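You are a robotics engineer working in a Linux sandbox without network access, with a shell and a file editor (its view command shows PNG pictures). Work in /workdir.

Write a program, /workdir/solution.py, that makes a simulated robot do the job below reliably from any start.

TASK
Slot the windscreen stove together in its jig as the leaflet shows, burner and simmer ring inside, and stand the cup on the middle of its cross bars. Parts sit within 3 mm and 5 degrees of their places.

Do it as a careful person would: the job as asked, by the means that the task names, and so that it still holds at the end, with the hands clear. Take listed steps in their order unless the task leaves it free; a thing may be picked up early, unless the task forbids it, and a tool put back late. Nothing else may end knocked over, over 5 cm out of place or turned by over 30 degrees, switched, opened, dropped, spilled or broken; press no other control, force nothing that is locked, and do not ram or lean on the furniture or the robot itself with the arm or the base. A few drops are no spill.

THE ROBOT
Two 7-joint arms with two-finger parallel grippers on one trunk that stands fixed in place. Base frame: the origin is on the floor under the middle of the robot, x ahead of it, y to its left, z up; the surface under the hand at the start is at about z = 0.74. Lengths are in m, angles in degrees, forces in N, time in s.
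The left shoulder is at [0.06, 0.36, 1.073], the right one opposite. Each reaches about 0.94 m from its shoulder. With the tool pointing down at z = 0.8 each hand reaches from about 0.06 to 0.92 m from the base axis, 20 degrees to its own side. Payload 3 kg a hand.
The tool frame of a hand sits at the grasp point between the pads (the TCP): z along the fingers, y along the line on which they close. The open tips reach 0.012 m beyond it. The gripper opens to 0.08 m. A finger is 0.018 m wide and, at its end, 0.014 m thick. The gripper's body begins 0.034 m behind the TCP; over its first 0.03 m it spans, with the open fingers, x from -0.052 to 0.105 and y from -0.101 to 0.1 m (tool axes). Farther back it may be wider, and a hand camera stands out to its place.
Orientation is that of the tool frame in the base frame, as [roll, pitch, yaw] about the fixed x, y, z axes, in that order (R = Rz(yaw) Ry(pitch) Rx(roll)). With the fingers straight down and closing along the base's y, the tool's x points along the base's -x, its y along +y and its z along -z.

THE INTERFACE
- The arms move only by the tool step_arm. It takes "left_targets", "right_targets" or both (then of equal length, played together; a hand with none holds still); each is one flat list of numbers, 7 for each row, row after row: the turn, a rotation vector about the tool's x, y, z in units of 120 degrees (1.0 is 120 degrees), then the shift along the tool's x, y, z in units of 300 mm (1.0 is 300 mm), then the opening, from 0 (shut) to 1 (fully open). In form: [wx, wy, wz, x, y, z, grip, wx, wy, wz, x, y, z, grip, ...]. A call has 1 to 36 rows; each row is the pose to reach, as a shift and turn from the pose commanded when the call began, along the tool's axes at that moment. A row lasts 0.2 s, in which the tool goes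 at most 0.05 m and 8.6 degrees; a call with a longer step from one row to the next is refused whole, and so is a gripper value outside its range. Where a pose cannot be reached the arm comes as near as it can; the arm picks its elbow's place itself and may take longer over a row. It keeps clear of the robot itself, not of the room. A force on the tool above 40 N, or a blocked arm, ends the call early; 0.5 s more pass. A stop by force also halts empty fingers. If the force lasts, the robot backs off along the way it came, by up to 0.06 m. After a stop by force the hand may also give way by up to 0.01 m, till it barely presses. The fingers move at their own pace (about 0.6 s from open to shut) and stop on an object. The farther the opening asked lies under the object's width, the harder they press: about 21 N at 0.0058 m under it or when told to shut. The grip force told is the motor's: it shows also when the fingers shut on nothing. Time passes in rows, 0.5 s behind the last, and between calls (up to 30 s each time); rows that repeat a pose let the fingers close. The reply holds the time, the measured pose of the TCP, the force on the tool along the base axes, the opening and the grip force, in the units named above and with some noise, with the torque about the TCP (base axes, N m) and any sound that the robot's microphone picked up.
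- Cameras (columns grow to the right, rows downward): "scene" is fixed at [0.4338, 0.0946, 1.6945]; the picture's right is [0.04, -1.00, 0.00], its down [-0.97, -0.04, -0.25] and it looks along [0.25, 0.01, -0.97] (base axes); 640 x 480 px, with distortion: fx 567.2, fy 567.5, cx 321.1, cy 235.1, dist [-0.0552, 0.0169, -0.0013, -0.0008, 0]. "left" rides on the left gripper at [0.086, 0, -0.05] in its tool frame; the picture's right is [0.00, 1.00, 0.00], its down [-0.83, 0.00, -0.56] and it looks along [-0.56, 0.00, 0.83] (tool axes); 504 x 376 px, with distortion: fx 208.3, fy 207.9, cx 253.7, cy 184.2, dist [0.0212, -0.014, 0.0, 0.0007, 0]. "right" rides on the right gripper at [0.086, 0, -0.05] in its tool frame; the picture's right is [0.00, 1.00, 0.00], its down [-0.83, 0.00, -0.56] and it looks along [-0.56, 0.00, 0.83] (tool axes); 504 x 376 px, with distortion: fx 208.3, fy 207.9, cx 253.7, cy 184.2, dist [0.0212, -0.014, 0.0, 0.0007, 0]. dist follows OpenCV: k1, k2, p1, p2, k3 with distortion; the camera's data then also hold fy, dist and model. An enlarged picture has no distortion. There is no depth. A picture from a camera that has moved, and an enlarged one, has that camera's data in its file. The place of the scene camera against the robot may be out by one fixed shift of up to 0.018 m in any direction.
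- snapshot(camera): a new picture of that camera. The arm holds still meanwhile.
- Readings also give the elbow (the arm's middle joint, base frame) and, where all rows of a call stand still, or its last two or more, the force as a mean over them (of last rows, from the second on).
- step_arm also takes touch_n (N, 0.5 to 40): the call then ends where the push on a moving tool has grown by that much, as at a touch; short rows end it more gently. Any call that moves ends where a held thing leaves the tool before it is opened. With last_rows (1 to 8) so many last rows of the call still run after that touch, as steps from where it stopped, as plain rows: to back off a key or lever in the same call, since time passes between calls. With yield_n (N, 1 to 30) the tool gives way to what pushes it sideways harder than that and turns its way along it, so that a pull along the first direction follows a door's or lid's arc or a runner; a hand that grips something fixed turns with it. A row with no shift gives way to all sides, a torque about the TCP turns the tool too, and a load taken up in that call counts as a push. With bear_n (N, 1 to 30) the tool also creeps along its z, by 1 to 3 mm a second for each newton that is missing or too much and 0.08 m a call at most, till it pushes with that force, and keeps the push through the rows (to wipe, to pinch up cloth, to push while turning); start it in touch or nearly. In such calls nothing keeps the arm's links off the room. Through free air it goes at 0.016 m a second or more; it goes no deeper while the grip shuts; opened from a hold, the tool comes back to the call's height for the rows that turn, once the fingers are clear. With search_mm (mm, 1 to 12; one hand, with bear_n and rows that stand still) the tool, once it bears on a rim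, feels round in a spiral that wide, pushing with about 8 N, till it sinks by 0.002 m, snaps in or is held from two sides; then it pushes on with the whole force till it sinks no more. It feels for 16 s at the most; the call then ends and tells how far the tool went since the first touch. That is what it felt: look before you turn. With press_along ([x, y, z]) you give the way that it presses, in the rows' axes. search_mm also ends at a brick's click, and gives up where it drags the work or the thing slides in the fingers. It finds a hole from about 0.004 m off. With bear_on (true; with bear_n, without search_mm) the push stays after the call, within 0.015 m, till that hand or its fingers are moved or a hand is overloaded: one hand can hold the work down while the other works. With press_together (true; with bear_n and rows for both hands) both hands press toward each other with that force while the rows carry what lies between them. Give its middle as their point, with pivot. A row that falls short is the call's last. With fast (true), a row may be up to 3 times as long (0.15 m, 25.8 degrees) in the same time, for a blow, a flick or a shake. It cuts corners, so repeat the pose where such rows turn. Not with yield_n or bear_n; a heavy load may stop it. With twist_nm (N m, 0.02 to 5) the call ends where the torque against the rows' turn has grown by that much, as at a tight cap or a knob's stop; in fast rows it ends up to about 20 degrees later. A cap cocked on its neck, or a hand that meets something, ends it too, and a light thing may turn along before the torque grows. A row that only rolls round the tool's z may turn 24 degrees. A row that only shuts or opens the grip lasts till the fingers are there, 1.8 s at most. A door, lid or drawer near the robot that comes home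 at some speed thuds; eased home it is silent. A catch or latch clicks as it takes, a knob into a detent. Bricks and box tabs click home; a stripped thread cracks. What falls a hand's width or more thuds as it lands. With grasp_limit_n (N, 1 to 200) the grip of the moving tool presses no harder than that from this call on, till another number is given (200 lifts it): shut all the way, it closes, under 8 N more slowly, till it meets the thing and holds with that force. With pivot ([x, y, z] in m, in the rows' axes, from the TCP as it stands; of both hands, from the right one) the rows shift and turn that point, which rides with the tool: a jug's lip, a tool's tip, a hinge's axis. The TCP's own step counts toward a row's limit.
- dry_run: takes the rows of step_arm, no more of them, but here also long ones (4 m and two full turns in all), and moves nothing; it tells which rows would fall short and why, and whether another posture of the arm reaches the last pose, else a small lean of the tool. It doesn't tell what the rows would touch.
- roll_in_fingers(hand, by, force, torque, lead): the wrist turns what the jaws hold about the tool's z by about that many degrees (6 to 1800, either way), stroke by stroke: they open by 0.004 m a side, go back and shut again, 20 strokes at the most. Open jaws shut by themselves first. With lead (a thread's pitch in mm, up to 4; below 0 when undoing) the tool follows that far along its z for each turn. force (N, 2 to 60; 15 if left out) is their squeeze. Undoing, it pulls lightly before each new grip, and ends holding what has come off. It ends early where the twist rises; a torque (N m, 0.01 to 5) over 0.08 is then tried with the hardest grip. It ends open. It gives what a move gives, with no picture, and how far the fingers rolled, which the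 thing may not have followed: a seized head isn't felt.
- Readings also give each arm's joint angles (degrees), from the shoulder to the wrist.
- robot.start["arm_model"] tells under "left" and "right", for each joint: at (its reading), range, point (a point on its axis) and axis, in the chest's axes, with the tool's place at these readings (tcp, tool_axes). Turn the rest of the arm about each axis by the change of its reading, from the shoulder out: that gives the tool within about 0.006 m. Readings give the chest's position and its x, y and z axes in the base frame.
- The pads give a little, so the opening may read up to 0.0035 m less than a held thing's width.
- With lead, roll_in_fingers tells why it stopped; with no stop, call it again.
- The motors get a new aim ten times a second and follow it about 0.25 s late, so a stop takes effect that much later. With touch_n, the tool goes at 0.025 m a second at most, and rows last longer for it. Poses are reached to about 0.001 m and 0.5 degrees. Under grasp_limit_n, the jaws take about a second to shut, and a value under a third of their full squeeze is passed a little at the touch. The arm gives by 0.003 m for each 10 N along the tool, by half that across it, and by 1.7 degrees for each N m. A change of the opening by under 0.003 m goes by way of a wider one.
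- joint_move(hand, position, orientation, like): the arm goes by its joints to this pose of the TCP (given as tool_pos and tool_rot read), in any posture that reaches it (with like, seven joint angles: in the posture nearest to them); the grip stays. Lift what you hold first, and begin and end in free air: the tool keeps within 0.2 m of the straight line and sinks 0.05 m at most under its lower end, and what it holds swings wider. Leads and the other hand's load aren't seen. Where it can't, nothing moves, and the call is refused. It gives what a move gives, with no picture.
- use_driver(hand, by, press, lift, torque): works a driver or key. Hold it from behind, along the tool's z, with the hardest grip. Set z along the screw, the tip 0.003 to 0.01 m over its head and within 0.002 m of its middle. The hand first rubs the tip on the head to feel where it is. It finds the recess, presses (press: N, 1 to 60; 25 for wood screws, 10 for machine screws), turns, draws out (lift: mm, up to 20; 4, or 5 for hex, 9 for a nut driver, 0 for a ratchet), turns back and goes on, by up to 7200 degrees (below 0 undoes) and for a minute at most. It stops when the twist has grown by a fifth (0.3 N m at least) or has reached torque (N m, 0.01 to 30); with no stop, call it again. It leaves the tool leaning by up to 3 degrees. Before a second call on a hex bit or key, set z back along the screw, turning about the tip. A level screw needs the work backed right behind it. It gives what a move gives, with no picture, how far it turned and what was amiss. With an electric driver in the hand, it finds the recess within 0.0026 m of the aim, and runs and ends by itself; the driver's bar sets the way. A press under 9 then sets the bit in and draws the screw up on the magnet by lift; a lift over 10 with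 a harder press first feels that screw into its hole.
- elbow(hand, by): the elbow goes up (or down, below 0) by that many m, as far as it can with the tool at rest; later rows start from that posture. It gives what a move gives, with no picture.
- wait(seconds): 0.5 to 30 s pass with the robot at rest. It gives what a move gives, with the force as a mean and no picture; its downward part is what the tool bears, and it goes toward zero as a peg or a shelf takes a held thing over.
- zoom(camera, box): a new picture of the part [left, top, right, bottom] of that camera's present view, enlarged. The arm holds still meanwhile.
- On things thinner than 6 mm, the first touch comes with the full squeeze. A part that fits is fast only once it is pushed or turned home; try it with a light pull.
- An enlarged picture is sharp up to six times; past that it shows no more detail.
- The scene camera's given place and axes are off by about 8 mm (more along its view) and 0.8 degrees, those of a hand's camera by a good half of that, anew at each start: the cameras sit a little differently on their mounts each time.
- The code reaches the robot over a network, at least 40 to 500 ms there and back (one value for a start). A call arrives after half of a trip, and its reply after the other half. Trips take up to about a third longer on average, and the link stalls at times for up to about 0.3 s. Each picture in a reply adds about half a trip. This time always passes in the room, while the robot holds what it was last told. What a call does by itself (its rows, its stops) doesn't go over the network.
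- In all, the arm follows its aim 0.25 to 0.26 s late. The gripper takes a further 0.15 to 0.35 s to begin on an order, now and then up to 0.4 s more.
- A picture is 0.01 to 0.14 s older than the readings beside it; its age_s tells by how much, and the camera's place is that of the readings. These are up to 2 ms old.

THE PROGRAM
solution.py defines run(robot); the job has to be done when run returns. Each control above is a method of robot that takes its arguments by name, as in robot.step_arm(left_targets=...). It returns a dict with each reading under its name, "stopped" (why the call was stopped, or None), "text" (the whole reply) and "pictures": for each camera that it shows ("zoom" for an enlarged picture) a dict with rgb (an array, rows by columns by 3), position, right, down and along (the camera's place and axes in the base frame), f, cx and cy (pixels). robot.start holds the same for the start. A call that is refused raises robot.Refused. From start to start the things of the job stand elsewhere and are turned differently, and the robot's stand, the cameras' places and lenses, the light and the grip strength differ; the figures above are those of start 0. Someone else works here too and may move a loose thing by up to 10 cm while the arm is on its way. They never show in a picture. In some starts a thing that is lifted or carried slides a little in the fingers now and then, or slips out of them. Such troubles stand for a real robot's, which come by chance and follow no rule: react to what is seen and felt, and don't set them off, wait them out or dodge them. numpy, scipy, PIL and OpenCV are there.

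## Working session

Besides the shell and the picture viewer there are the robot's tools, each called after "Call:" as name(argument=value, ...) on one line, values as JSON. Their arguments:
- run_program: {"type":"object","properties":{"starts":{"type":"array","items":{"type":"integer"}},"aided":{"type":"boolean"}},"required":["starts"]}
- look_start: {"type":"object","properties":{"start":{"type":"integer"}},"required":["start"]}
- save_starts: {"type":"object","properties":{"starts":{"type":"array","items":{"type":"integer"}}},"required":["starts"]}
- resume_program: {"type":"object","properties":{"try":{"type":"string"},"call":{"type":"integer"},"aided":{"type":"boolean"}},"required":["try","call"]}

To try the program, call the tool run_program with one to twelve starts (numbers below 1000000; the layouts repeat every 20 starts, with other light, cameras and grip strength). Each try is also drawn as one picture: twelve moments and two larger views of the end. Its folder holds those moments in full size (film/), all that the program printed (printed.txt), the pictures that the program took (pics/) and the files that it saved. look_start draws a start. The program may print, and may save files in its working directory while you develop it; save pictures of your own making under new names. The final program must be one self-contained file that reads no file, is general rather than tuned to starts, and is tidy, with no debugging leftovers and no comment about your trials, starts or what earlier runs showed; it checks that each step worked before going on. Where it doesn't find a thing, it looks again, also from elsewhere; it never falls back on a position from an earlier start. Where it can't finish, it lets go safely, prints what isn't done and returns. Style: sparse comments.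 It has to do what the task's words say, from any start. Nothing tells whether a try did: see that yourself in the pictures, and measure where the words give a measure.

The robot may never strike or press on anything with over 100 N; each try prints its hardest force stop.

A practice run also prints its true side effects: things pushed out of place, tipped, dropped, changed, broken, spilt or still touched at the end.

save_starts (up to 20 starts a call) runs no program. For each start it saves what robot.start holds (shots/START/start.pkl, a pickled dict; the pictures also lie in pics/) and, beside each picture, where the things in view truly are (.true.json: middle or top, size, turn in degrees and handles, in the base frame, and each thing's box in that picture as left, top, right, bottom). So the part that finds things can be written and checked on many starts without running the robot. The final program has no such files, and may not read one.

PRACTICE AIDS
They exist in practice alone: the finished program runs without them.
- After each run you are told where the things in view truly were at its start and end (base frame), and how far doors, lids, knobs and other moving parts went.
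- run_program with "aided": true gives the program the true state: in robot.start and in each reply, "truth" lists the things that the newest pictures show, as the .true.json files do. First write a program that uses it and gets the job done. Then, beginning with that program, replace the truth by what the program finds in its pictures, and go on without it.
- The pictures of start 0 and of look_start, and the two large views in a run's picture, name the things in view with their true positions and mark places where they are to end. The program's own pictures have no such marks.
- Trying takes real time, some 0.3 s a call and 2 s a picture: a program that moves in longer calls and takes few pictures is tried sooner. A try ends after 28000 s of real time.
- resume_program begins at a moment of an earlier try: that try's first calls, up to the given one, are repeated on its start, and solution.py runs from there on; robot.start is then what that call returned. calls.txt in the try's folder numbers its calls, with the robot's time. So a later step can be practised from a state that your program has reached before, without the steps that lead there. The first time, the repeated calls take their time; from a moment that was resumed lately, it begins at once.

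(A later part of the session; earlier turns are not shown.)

```bash
cd /workdir; cat src/h_job.py; cat shim.py; cat mock.py; cat dev.py t11.py; cat fm.sh; nproc; ls runs
```

```text
# ---------------------------------------------------------------- the job

class Job(Hands):
    MOST_SETBACKS = 16

    def locate(self, part):
        if not self.find(part):
            raise Trouble(f'the {part.name} was not found')

    def seated(self, part):
        goal = self.board @ part.goal
        off, lean = part.change(part.pose, goal)
        square = isinstance(part, Round) or abs(part.pose[:3, 0] @ goal[:3, 1]) < 0.06
        return off < 2.3 * MM and lean < 4 and square

    def inspect(self, part):
        """Whether a part that was just let go sits in its place."""
        sigma = (1.5, 1.5, 1.5, 2.5, 2.5, 0 if isinstance(part, Round) else 1)
        views = self.both_views(part, part.pose)
        fit = Fit(views, part.solids, part.pose, sigma, part.pose @ shift(*part.middle), self.screens(part))
        if fit.score > self.SEEN:
            part.pose = fit.T
        return fit.score > self.SEEN and self.seated(part)

    def target(self, part):
        """The part's goal, and the shift at which it meets the tops of the parts that take it."""
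        goal = self.board @ part.goal
        tops = [apply(p.pose, Z * p.height) - apply(self.board @ p.goal, Z * p.height) for p in part.rests_on]
        entry = np.mean(tops, 0) * [1, 1, 0] if tops and part.sinks else np.zeros(3)
        return (frame(p=entry) @ goal, np.zeros(3)) if isinstance(part, Round) else (goal, entry)

    def stations(self, part, goal, *without):
        things = self.obstacles(part, *without)
        return at_rest(part.pose, things, OPEN_TO_TAKE, part), at_rest(goal, things, OPEN_TO_LEAVE, part)

    def choose(self, part, goal):
        """The best grasp that takes a part to a goal, if need be by way of the other hand."""
        take, put = self.stations(part, goal)
        grasp = self.first_in_reach(plan(top_holds(part), self.arms, take, put), part.pose, goal)
        if grasp:
            return grasp
        grasps = []
        for arm in self.arms:
            for grasp in itertools.islice(plan(top_holds(part) + side_holds(part) + edge_holds(part), [arm], take), 6):
                onward = passing(arm, part, grasp.tools[0], grasp.span, put)
                if onward:
                    grasps.append(grasp._replace(cost=grasp.cost + onward.cost / 2))
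        return self.first_in_reach(iter(sorted(grasps, key=lambda g: g.cost)), part.pose)

    def in_the_way(self, part, goal):
        """A loose round part without which this one would be much easier to take, if there is one."""
        def cost(*without):
            grasp = next(plan(top_holds(part), self.arms, *self.stations(part, goal, *without)), None)
            return grasp.cost if grasp else np.inf

        loose = [p for p in self.kit if isinstance(p, Round) and p is not part and p.pose is not None and not p.placed]
        near = [p for p in loose if min(np.linalg.norm(p.centre - P) for P in (part.centre, goal[:3, 3])) < 0.17]
        now = cost() if near else 0
        return next((p for p in near if now > 6 and cost(p) < now - 2), None)

    def set_aside(self, part):
        self.locate(part)
        for spot in self.free_spots(part)[:4]:
            grasp = self.choose(part, spot)
            if grasp:
                self.pick(part, grasp)
                self.put(grasp.arm, spot, spot[:3, 3])
                return
        self.drag(part)

    def fetch(self, part, goal):
        """Takes a part up, first making room for the fingers if there is none. Tells which arm has it."""
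        other = self.in_the_way(part, goal)
        if other:
            self.set_aside(other)
            self.locate(part)
        for _ in range(4):
            normal = part.pose[:3, 1]
            if isinstance(part, Plate) and abs(normal[2]) < 0.08 and part.pose[2, 2] > 0.9:
                # A plate leans in its slot; held at that lean it would wedge there.
                part.pose = turned_about(part.pose[:3, 3], swing(normal, unit(normal * [1, 1, 0]))) @ part.pose
            grasp = self.choose(part, goal) if part.misses < 2 else None
            if grasp:
                self.pick(part, grasp)
                return grasp.arm
            part.misses = 0
            self.drag(part)
            self.locate(part)
        raise Trouble(f'there is no way to take the {part.name}')

    def build_in(self, part):
        goal, entry = self.target(part)
        arm = next((arm for arm in self.arms if arm.load), None)
        if arm is None:
            self.locate(part)
            if self.seated(part):
                part.placed = True
                return
            arm = self.fetch(part, goal)
        arm = self.put(arm, goal, self.board[:3, 3], entry, part.sinks)
        self.watch(arm, self.board[:3, 3])
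        if not self.inspect(part):
            raise Trouble(f'the {part.name} does not sit in its place')
        part.placed = True

    def clear_hands(self, keep=None):
        """Empties the hands of all but the part to keep, and takes the empty ones away."""
        for arm in self.arms:
            if arm.load and arm.width < 0.4 * MM:
                part, arm.load, here = arm.load, None, arm.pose[:3, 3]
                back = (part.whereabouts - here) * [1, 1, 0]
                part.whereabouts = here + unit(back) * min(np.linalg.norm(back), 0.04)
        for arm in sorted(self.arms, key=lambda arm: arm.load is not None):
            if arm.load and not (arm.load is keep and arm.holding):
                self.lay_down(arm)
            if arm.load is None:
                arm.withdraw()

    def recover(self, part, tries):
        """Gets back to a known state after a setback with a part."""
        self.clear_hands(keep=part if tries % 2 else None)
        if any(arm.load for arm in self.arms):
            return
        fallen = [p for p in self.kit if p.pose is None and p.whereabouts is not None]
        for p in fallen:
            self.locate(p)
        if fallen or tries > 1:
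            for p in reversed(self.kit):
                covered = any(q.placed and p in q.rests_on for q in self.kit)
                if p.placed and not covered and self.find(p, 3):
                    p.placed = self.seated(p)

    def work(self):
        self.find_board()
        if self.board[1, 3] < 0:
            first, second = self.kit[4:6]
            first.goal, second.goal = second.goal, first.goal
        for part in reversed(self.kit[1:]):
            if isinstance(part, Round):
                self.find(part, 8)
        failed, tries = None, collections.Counter()
        while not all(part.placed for part in self.kit):
            try:
                if failed:
                    self.recover(failed, tries[failed])
                part = failed = next(part for part in self.kit if not part.placed)
                self.build_in(part)
                failed = None
            except Trouble:
                self.setbacks += 1
                tries[failed] += 1
                if self.setbacks > self.MOST_SETBACKS:
                    raise


def run(robot):
    job = Job(robot)
    try:
        job.work()
    except Trouble as trouble:
        print(f'Stopped because {trouble}. Not in place:', ', '.join(p.name for p in job.kit if not p.placed))
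    finally:
        try:
            job.clear_hands()
        except Trouble as trouble:
            print(f'The hands may not be clear: {trouble}.')


# ================================================================ dev shim
import pickle, time, traceback, sys
np.set_printoptions(precision=2, suppress=True, linewidth=220)
_LOG = open('log.txt', 'w'); _S = dict(n=0, fit=0, job=None, depth=0, t0=time.time())
def log(*a):
    print(f"[{_S['n']:3d}]" + ' ' * _S['depth'], *a, file=_LOG, flush=True)
def _f(v): return '[' + ' '.join(f'{x:.2f}' for x in v) + ']'
def _rel(T):
    j = _S['job']; B = j.board if j and j.board is not None else np.eye(4)
    return _f(untwist(inv(B) @ T) / MM_DEG)
_call = Link.call
def _call2(self, name, **kw):
    r = _call(self, name, **kw); _S['n'] += 1
    if name == 'step_arm':
        side = 'left' if 'left_targets' in kw else 'right'
        opts = {k: v for k, v in kw.items() if 'targets' not in k}
        if r['stopped'] or (opts and np.linalg.norm(r[side + '_ft_force']) > 2.5) or 'sound' in r['text'] or 'short' in r['text']:
            extra = [l for l in r['text'].split('\n') if not any(l.startswith(p) for p in ('left_', 'right_', 'chest', 't:', 'left joints', 'right joints'))]
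            extra = [e.replace('the force on the tool changed by as much as was asked; the commanded pose now lies on the row\'s line, as far along as the tool got', 'touch') for e in extra]
            log(name, side, len(kw[side + '_targets']) // 7, opts, 'F', r[side + '_ft_force'], 'w', r[side + '_width'], 't', r['t'], extra)
    if name == 'dry_run' and 'short' in r['text']: log('dry', r['text'][:250])
    if 'truth' in r:
        for t in r['truth']:
            if 'tilt' in t and _S['n'] == 1: _S.setdefault('seen', set()).add((t['name'], tuple(t['centre']), t['tilt']))
            if 'tilt' in t and any(k in t['name'] for k in ('burner', 'ring', 'wall', 'bar', 'cup', 'floor')) and _S['n'] > 1:
                key = (t['name'], tuple(t['centre']), t['tilt'])
                if key not in _S.setdefault('seen', set()):
                    _S['seen'].add(key); log('   TRUTH', t['name'], t['centre'], t['tilt'], t['yaw'])
    return r
Link.call = _call2
_fit = Fit.__init__
def _fit2(self, views, solids, start, sigma, about=None, others=()):
    _fit(self, views, solids, start, sigma, about, others)
    if sys._getframe(1).f_code.co_name == 'both_views': return
    _S['fit'] += 1; k = _S['fit']; who = sys._getframe(1).f_code.co_qualname.split('.')[1 if '.' in sys._getframe(1).f_code.co_qualname else 0]
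    ims = []; per = []
    for v in views:
        im = cv2.resize(v.rgb[..., ::-1], None, fx=1.5, fy=1.5, interpolation=cv2.INTER_CUBIC)
        im = (255 * (im / 255.) ** 0.75).astype(np.uint8)
        for view, uv, normal, J, W in self.linearise():
            if view is v:
                G = v.profiles(uv, normal, 4)
                pk = G[:, 1:-1] * (G[:, 1:-1] >= G[:, :-2]) * (G[:, 1:-1] > G[:, 2:])
                good = pk[:, 5:10].max(1) > self.FAINT; per.append(f'{(good * W).sum() / max(W.sum(), 1e-9):.2f}/{len(W)}')
                for p, g in zip(uv, good):
                    cv2.circle(im, tuple(np.round((p * 1.5 + .25) * 16).astype(int)), 14, (0, 255, 0) if g else (0, 0, 255), -1, cv2.LINE_AA, 4)
        cv2.putText(im, f'{k} {who} {self.score:.2f}', (3, 16), 0, 0.6, (0, 255, 255), 2); ims.append(im)
    cv2.imwrite(f'f{k:03d}.jpg', np.hstack(ims), [cv2.IMWRITE_JPEG_QUALITY, 85])
    vs = [dict(rgb=v.rgb, T=v.T, f=v.f, c=v.c, dist=v.dist, tool=getattr(v, 'tool', None), side=getattr(getattr(v, 'arm', None), 'side', None),
               hands=[([(b.lo, b.hi) for b in s], T) for s, T in v.hands]) for v in views]
    j = _S['job']
    pickle.dump(dict(views=vs, start=start, sigma=sigma, about=about, T=self.T, who=who, board=j.board, floor=j.floor,
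                     part=next((i for i, p in enumerate(j.kit) if p.solids is solids), None), poses=[p.pose for p in j.kit]), open(f'f{k:03d}.pkl', 'wb'))
    if who not in ('calibrate', 'both_views') or (who == 'calibrate' and self.score < 0.65):
        log(f'fit{k} {who} {self.score:.2f}', *per, 'd', _f(self.x * self.sigma / MM_DEG), 'at', _rel(self.T))
Fit.__init__ = _fit2
def _wrap(cls, name, show=None, enter=True):
    f = getattr(cls, name)
    def g(self, *a, **k):
        if enter: log(name, *[x.name for x in a if isinstance(x, Part)], 't', self.link.readings['t'], 'real', round(time.time() - _S['t0']))
        _S['depth'] += enter
        try: r = f(self, *a, **k)
        except Trouble as e:
            if not hasattr(e, 'told'): e.told = 1; log('TROUBLE', e)
            raise
        finally: _S['depth'] -= enter
        if show: log(name, '->', show(self, r, *a))
        return r
    setattr(cls, name, g)
for _n in SHIM_STEPS if 'SHIM_STEPS' in globals() else ('build_in', 'set_aside', 'recover', 'hand_over', 'right_up', 'check'):
    if hasattr(Job, _n): _wrap(Job, _n)
_wrap(Job, 'calibrate', lambda s, r: (r, _f(untwist(s.board) / MM_DEG), *[_f(untwist(inv(inv(frame(Rot.from_euler('xyz', s.link.robot.start[a.side + '_tool_rot'], degrees=True).as_matrix(), s.link.robot.start[a.side + '_tool_pos'])) @ a.lens.T) @ a.mount) / MM_DEG) for a in s.arms]), False)
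_wrap(Job, 'choose', lambda s, g, p, goal, *a: g and f"{g.arm.side} h{g.arm.coordinates(p.pose @ g.take)[0][5]:.0f}/{g.arm.coordinates(goal @ g.put)[0][5]:.0f} pitch {between(-Z, g.take[:3, 2]):.0f} tip {_f((apply(g.take, [0, 0, TIP]) - Z * p.height) / MM)} cost {g.cost:.1f}", False)
_wrap(Job, 'lower', lambda s, r, arm, part, held, goal, *a: f'gap {r / MM:.2f} off {_f(untwist(inv(goal) @ arm.pose @ held) / MM_DEG)}', False)
_holding = Job.holding
def _holding2(self, arm, part):
    r = _holding(self, arm, part)
    if not r: log('not holding', arm.width / MM)
    return r
Job.holding = _holding2
_settle = Arm.settle
def _settle2(self, target, *a, **k):
    n = _S['n']; _settle(self, target, *a, **k)
    log('settle', _S['n'] - n, _f(untwist(inv(target) @ self.pose) / MM_DEG))
Arm.settle = _settle2
_init = Job.__init__
def _init2(self, robot):
    _S['job'] = self; _init(self, robot)
Job.__init__ = _init2
_run = run
def run(robot):
    try: _run(robot)
    except Exception: log(traceback.format_exc()); print(traceback.format_exc()[-600:])
    j = _S['job']; log('END real', round(time.time() - _S['t0']), 'sim', j.link.readings['t'], [p.name for p in j.kit if not p.placed])
"""Kinematic stand-in for flow tests: python3 mock.py START [event=call ...]"""
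import sys, core, time
from core import *
from t13 import setup, load
EV = dict(a.split('=') for a in sys.argv[2:])
class Refused(Exception): pass
class Mock:
    Refused = Refused
    def __init__(s, i):
        s.start = load(f'shots/{i}/start.pkl'); arms, s.board, s.kit = setup(i)
        s.T = {a.side: a.pose for a in arms}; s.w = {a.side: .08 for a in arms}; s.held = {}; s.t = 0; s.n = 0; s.pics = 0; s.grabs = 0
        s.rng = np.random.default_rng(0)
    def reply(s, stopped=None):
        s.n += 1; r = dict(stopped=stopped, text='', t=s.t)
        for h, T in s.T.items():
            r.update({h + '_tool_pos': T[:3, 3] + s.rng.normal(size=3) * 2e-4, h + '_tool_rot': Rot.from_matrix(T[:3, :3]).as_euler('xyz', degrees=True), h + '_width': s.w[h], h + '_ft_force': [0, 0, 0], h + '_gripper_force': 0})
        return r
    def dry_run(s, **k): return dict(text='every row is in reach')
    def wait(s, seconds): return s.reply()
    def step_arm(s, touch_n=None, **k):
        key = next(x for x in k if 'targets' in x); h = key.split('_')[0]; rows = np.array(k[key]).reshape(-1, 7); T0 = last = s.T[h]
        assert 1 <= len(rows) <= 36
        for r in rows:
            T = T0 @ twist(np.r_[r[3:6] * .3, r[:3] * np.radians(120)]); d, a = apart(last, T); last = T
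            assert d <= .0501 and a <= 8.61 and 0 <= r[6] <= 1, (d, a, r[6])
            s.t += max(.2, d / .025 if touch_n else 0); s.T[h] = T
            if h in s.held:
                p, rel, w = s.held[h]; p.pose = T @ rel
                if r[6] * .08 > w: del s.held[h]; s.w[h] = r[6] * .08; p.pose = shift(z=max(0, (s.board @ p.goal)[2, 3] - p.pose[2, 3]) * (np.linalg.norm((p.pose - s.board @ p.goal)[:2, 3]) < .004)) @ p.pose
                elif EV.get('drop') == str(s.grabs) and T[2, 3] > .92 and len(rows) > 4 and r is not rows[0]:
                    del s.held[h]; s.w[h] = 0; EV.pop('drop'); xy = eval(EV.get('at', '(-.09,.15)'))
                    R = turn(Z, float(EV.get('yaw', 30))) @ turn(X, float(EV.get('roll', 90 if isinstance(p, Plate) else 0))) @ shift(*-p.middle)
                    z = 0 if abs(xy[0]) < .14 and abs(xy[1]) < .26 else -.012
                    p.pose = s.board @ shift(*xy, z - apply(R, p.points)[:, 2].min()) @ R
                    return s.reply('the held thing left the tool')
            else:
                s.w[h] = r[6] * .08
                if r[6] == 0:
                    for p in s.kit:
                        line = apply(inv(p.pose) @ T, [[0, y, z] for y in np.arange(-.04, .04, .0005) for z in (0, .006, .0115)])
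                        hit = (np.min([q.distance(line) for q in p.solids], 0) < 4e-4).reshape(-1, 3).any(1)
                        if hit.any():
                            w = (np.ptp(np.nonzero(hit)[0]) - 1) * .0005; s.held[h] = (p, inv(T) @ p.pose, w); s.w[h] = w; s.grabs += 1
        s.t += .6
        return s.reply()
    def snapshot(s, camera): s.pics += 1; return dict(pictures={camera: dict(s.start['pictures'][camera])})
    def zoom(s, camera, box):
        s.pics += 1; assert 0 <= box[0] < box[2] <= 504 and 0 <= box[1] < box[3] <= 376, box
        p = dict(s.start['pictures'][camera]); k = 504 / (box[2] - box[0])
        p.update(f=p['f'] * k, fy=p['f'] * k, cx=(p['cx'] - box[0]) * k, cy=(p['cy'] - box[1]) * k, dist=None); return dict(pictures={'zoom': p})
robot = Mock(int(sys.argv[1])); J = []
class FakeFit:
    def __init__(s, views, solids, start, sigma, about=None, others=()):
        s.views = views; s.count = 0; k = next((i for i, p in enumerate(J[0].kit) if p.solids is solids), None); s.covariance = np.eye(6) * 1e-8
        true = robot.board if k is None else robot.kit[k].pose; mid = np.zeros(3) if k is None else robot.kit[k].middle
        if k is not None:
            n = 2 if isinstance(robot.kit[k], Plate) else 360
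            true = min((true @ turn(Z, 360 / n * i) for i in range(n)), key=lambda T: apart(T, start)[1])
        ok = np.linalg.norm(apply(true, mid) - apply(start, mid)) < 3.5 * MM * max(sigma[:3]) and apart(true, start)[1] < 3 * max(sigma[3:]) + .5
        ok = ok and any(v.within(v.project(apply(true, mid))) for v in views)
        s.T, s.score = (true, .8) if ok else (start, .1)
core.Fit = FakeFit; core.paint_match = lambda *a, **k: 1.0
def sightings(self, part, view):
    p = robot.kit[self.kit.index(part)]
    return [(0, self.rests(part, p.centre)[0])] if view.within(view.project(p.centre)) else []
core.Bench.sightings = sightings
init = Job.__init__
def init2(self, r): J.append(self); init(self, r)
Job.__init__ = init2
ti = Trouble.__init__
Trouble.__init__ = lambda self, *a: (print('   trouble:', *a), ti(self, *a))[1]
if __name__ == '__main__':
    t0 = time.time(); core.run(robot)
    print('calls', robot.n, 'pics', robot.pics, 'sim', round(robot.t), 'real', round(time.time() - t0), 'off', [round(float(np.linalg.norm(p.centre - apply(robot.board @ q.goal, p.middle))) / MM, 1) for p, q in zip(robot.kit, J[0].kit)])
import pickle,glob,sys,cv2,numpy as np
from mont import mont
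np.set_printoptions(precision=2,suppress=True,linewidth=170)
def load(f): return pickle.load(open(f,'rb'))
def draw(fit,k=2):
    ims=[]
    for m in getattr(fit,'marks',[]):
        v,uv,good=m[:3]
        im=cv2.resize(v.rgb[...,::-1],None,fx=k,fy=k,interpolation=cv2.INTER_CUBIC)
        im=(255*(im/255.)**0.75).astype(np.uint8)
        for p,g in zip(uv,good): cv2.circle(im,tuple(np.round((p*k+(k-1)/2)*16).astype(int)),14,(0,255,0) if g else (0,0,255),-1,cv2.LINE_AA,4)
        cv2.putText(im,f'{fit.score:.2f}',(3,16),0,0.6,(0,255,255),2)
        ims.append(im)
    return ims
from vis import *
from dev import *
import json
def truth(i):
    T={}
    for f in glob.glob(f'shots/{i}/pics/*.true.json'):
        for t in json.load(open(f))['things']: T[t['name']]=t
    return T
if __name__=='__main__':
  ims=[]
  for i,c in ((0,'scene'),(2,'scene'),(3,'scene'),(9,'scene'),(0,'left'),(2,'left'),(11,'left'),(29,'left')):
    d=load(f'shots/{i}/start.pkl'); b=np.array(truth(i)['stove floor plate']['centre']); v=View(d['pictures'][c])
    A,B=np.meshgrid(np.arange(.55,-.55,-.0023),np.arange(.4,-.4,-.0023))
    P=np.stack([b[0]+B,b[1]+A,0*A+.74],-1); uv=v.project(P)
    im=(v.sample(v.rgb,uv)*v.within(uv)[...,None])[...,::-1].copy()
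    for k in np.arange(-.5,.51,.1):
        x=int((.55-k)/.0023); y=int((.4-k)/.0023); col=(0,255,255) if abs(k)<.01 else (90,160,160)
        cv2.line(im,(x,0),(x,400),col,1); cv2.line(im,(0,y),(600,y),col,1)
    ims.append(im)
  mont(ims,'tmp/a.png',4,1,0.8)
  # colour statistics
  import colorsys
  pts={'burner':[],'ring':[],'cup':[],'wood':[],'mat':[],'steel':[]}
  for i in range(40):
    d=load(f'shots/{i}/start.pkl'); T=truth(i); b=np.array(T['stove floor plate']['centre'])
    for c in('left','right'):
        v=View(d['pictures'][c]); hsv=cv2.cvtColor(v.rgb.astype(np.float32)/255,cv2.COLOR_RGB2HSV)
        def at(p):
            uv=v.project(np.array(p)); 
            if v.within(uv,4) and uv[1]<235: return hsv[int(uv[1])-1:int(uv[1])+2,int(uv[0])-1:int(uv[0])+2].reshape(-1,3)
        for k,p in(('wood',b+[-.1,-.03,-.008]),('wood',b+[-.04,.2,-.008]),('mat',b+[-.22,.0,-.02]),('mat',b+[-.2,-.3,-.02]),('steel',b+[0,0,-.005])):
            x=at(p)
            if x is not None: pts[k].append(np.median(x,0))
        for k,n in(('ring','brass simmer ring'),):
            if n in T:
                for o in([.018,0,.006],[-.018,0,.006],[0,.018,.006],[0,-.018,.006]):
                    x=at(np.array(T[n]['centre'])+o)
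                    if x is not None: pts[k].append(x[np.argmax(x[:,1])])
        for k,n,z,r in(('burner','blue jet burner',0,.024),('cup','orange banded cup',.018,.03)):
            if n in T:
                p=np.array(T[n]['centre']); x=at(p+[0,0,z]+r*unit((v.T[:3,3]-p)*[1,1,0]))
                if x is not None: pts[k].append(x[np.argmax(x[:,1])])
  for k,x in pts.items(): print(k,len(x)); print(np.percentile(np.array(x)*[1,100,100],[2,10,25,50,75,90,98],axis=0).T.round(0))
#!/bin/bash
# fm.sh rundir cols scale fits...
d=$1; c=$2; s=$3; shift 3; f=""
for k in "$@"; do f="$f $(printf '%s/f%03d.jpg' $d $k)"; done
python3 mont.py tmp/a.png $c $s 1 $f
2
002_start0
003_start15
003_start2
004_start15
005_start16
006_start13
006_start9
007_start13
009_start10
010_start10
011_start10
012_start10
013_start10
013_start3
014_start10
014_start3
015_start0
015_start1
015_start11
015_start12
015_start14
015_start15
015_start16
015_start18
015_start19
015_start2
015_start7
015_start9
016_start9
```

```bash
cd /workdir; cat t13.py; cat refit.py; ls runs/015_start9 | head -30; ls runs/015_start9/pics | head; cat mont.py
```

```text
from core import *
from dev import *
from t11 import truth
import time,json
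class R:
    Refused=Exception
def setup(i):
    r=R(); r.start=load(f'shots/{i}/start.pkl'); link=Link(r); arms=[Arm(link,'left'),Arm(link,'right')]
    T=truth(i); b=np.array(T['stove floor plate']['centre']); board=shift(b[0],b[1],BOARD_Z)
    kit=make_kit()
    for p in kit:
        if isinstance(p,Plate): p.pose=board@p.rack
        else:
            t=T.get({'burner':'blue jet burner','simmer ring':'brass simmer ring','cup':'orange banded cup'}[p.name]) or truth(i+20)[{'burner':'blue jet burner','simmer ring':'brass simmer ring','cup':'orange banded cup'}[p.name]]
            c=np.array(t['centre']); q=(c-b)[:2]; out=q-np.clip(q,[-.135,-.255],[.135,.255])
            R_=turn(np.cross(Z,unit(np.r_[out,0])),t['tilt']) if t['tilt']>3 and np.any(out) else np.eye(4)
            p.pose=shift(*c)@R_@shift(z=-p.height/2)
    if b[1]<0: kit[4].goal,kit[5].goal=kit[5].goal,kit[4].goal
    return arms,board,kit
if __name__=='__main__':
  for i in range(20):
    arms,board,kit=setup(i); o=[]; t0=time.time()
    for p in kit:
        things=[([BOARD,TABLE],board),([LEAFLET]+BACK_ROW,board),(RACK_BLOCKS+JIG,board),(FLOOR,board)]+[(q.solids,q.pose) for q in kit if q is not p]
        goal=board@p.goal
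        g=next(plan(p,goal,arms,things),None)
        if g is None: o.append('NONE')
        else:
            T=p.pose@g.take; U=goal@g.put
            o.append(f"{g.arm.side[0]}{g.arm.coordinates(T)[0][5]:.0f}/{g.arm.coordinates(U)[0][5]:.0f} p{between(-Z,g.take[:3,2]):.0f} x{np.hypot(*apply(g.take,[0,0,TIP])[:2])*1000:.0f} d{(p.height-apply(g.take,[0,0,TIP])[2])*1000:.0f}")
        p.pose=goal
    print(i,board[:2,3].round(2),' | '.join(o),f'{time.time()-t0:.0f}s',flush=True)
from core import *
from dev import *
import core
def views_of(d):
    out=[]
    for v in d['views']:
        V=View(dict(rgb=v['rgb'],right=X,down=Y,along=Z,position=[0,0,0],f=v['f'][0],fy=v['f'][1],cx=v['c'][0],cy=v['c'][1],dist=v['dist']),v['T'])
        V.hands=[([Box(*(np.c_[lo,hi].ravel()/MM)) for lo,hi in s],T) for s,T in v['hands']]; V.side=v['side']; V.tool=v['tool']
        out.append(V)
    return out
def others_of(d,kit):
    return [(RACK_BLOCKS+JIG,d['board']),(FLOOR,d['floor'])]+[(p.solids,T) for i,(p,T) in enumerate(zip(kit,d['poses'])) if T is not None and i!=d['part']]
def unroll(view,T,side,rr,zz,k=14):
    # picture in the plane through the axis that touches the silhouette
    eye=apply(inv(T),view.eye); a=np.arctan2(eye[1],eye[0])+side
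    R,H=np.meshgrid(np.arange(*rr,1/k),np.arange(zz[1],zz[0],-1/k))
    P=np.stack([R*np.cos(a),R*np.sin(a),H],-1)*MM
    im=sample(view.rgb,view.project(apply(T,P)))[...,::-1].copy(); im=(255*(im/255.)**.7).astype(np.uint8)
    for r in range(int(rr[0]),int(rr[1])+1): cv2.line(im,(int((r-rr[0])*k),0),(int((r-rr[0])*k),8 if r%5 else 22),(0,255,255),1)
    for z in range(int(zz[0]),int(zz[1])+1): cv2.line(im,(0,int((zz[1]-z)*k)),(8 if z%5 else 22,int((zz[1]-z)*k)),(0,255,255),1)
    return im
if __name__=='__main__':
    d=load('runs/011_start10/f021.pkl'); vs=views_of(d); T=shift(.526,-.116,.7518); print(d['T'])
    ims=[unroll(v,T,s*np.pi/2*0.9,(20,35),(-5,66),11) for v in vs for s in(-1,1)]
    def wrap(v,r,k=11):
        eye=apply(inv(T),v.eye); a=np.arctan2(eye[1],eye[0])
        A,H=np.meshgrid(a+np.arange(-1.3,1.3,.01),np.arange(66,-5,-1/k))
        im=sample(v.rgb,v.project(apply(T,np.stack([r*np.cos(A),r*np.sin(A),H],-1)*MM)))[...,::-1].copy()
        for z in range(-5,67): cv2.line(im,(0,int((66-z)*k)),(8 if z%5 else 22,int((66-z)*k)),(0,255,255),1)
        return im
    cv2.imwrite('tmp/a.png',np.hstack(ims+[wrap(v,29) for v in vs]))
calls.txt
f001.jpg
f001.pkl
f002.jpg
f002.pkl
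f003.jpg
f003.pkl
f004.jpg
f004.pkl
f005.jpg
f005.pkl
f006.jpg
f006.pkl
f007.jpg
f007.pkl
f008.jpg
f008.pkl
f009.jpg
f009.pkl
f010.jpg
f010.pkl
f011.jpg
f011.pkl
f012.jpg
f012.pkl
f013.jpg
f013.pkl
f014.jpg
f014.pkl
f015.jpg
000_left.json
000_left.png
000_right.json
000_right.png
000_scene.json
000_scene.png
004_zoom.json
004_zoom.png
006_zoom.json
006_zoom.png
import sys,cv2,numpy as np
def mont(files,out,cols=3,scale=1.0,gamma=1.0,label=True):
    ims=[cv2.imread(f) if isinstance(f,str) else f for f in files]
    h=max(i.shape[0] for i in ims); w=max(i.shape[1] for i in ims)
    rows=(len(ims)+cols-1)//cols
    M=np.zeros((rows*h,cols*w,3),np.uint8)
    for k,i in enumerate(ims):
        i=(255*(i/255.)**gamma).astype(np.uint8)
        if label and isinstance(files[k],str): cv2.putText(i,'/'.join(files[k].split('/')[-2:])[:-4],(3,14),0,0.5,(0,255,255),1)
        M[k//cols*h:k//cols*h+i.shape[0],k%cols*w:k%cols*w+i.shape[1]]=i
    if scale!=1: M=cv2.resize(M,None,fx=scale,fy=scale,interpolation=cv2.INTER_AREA if scale<1 else cv2.INTER_CUBIC)
    cv2.imwrite(out,M)
if __name__=='__main__':
    mont(sys.argv[5:],sys.argv[1],int(sys.argv[2]),float(sys.argv[3]),float(sys.argv[4]))
```

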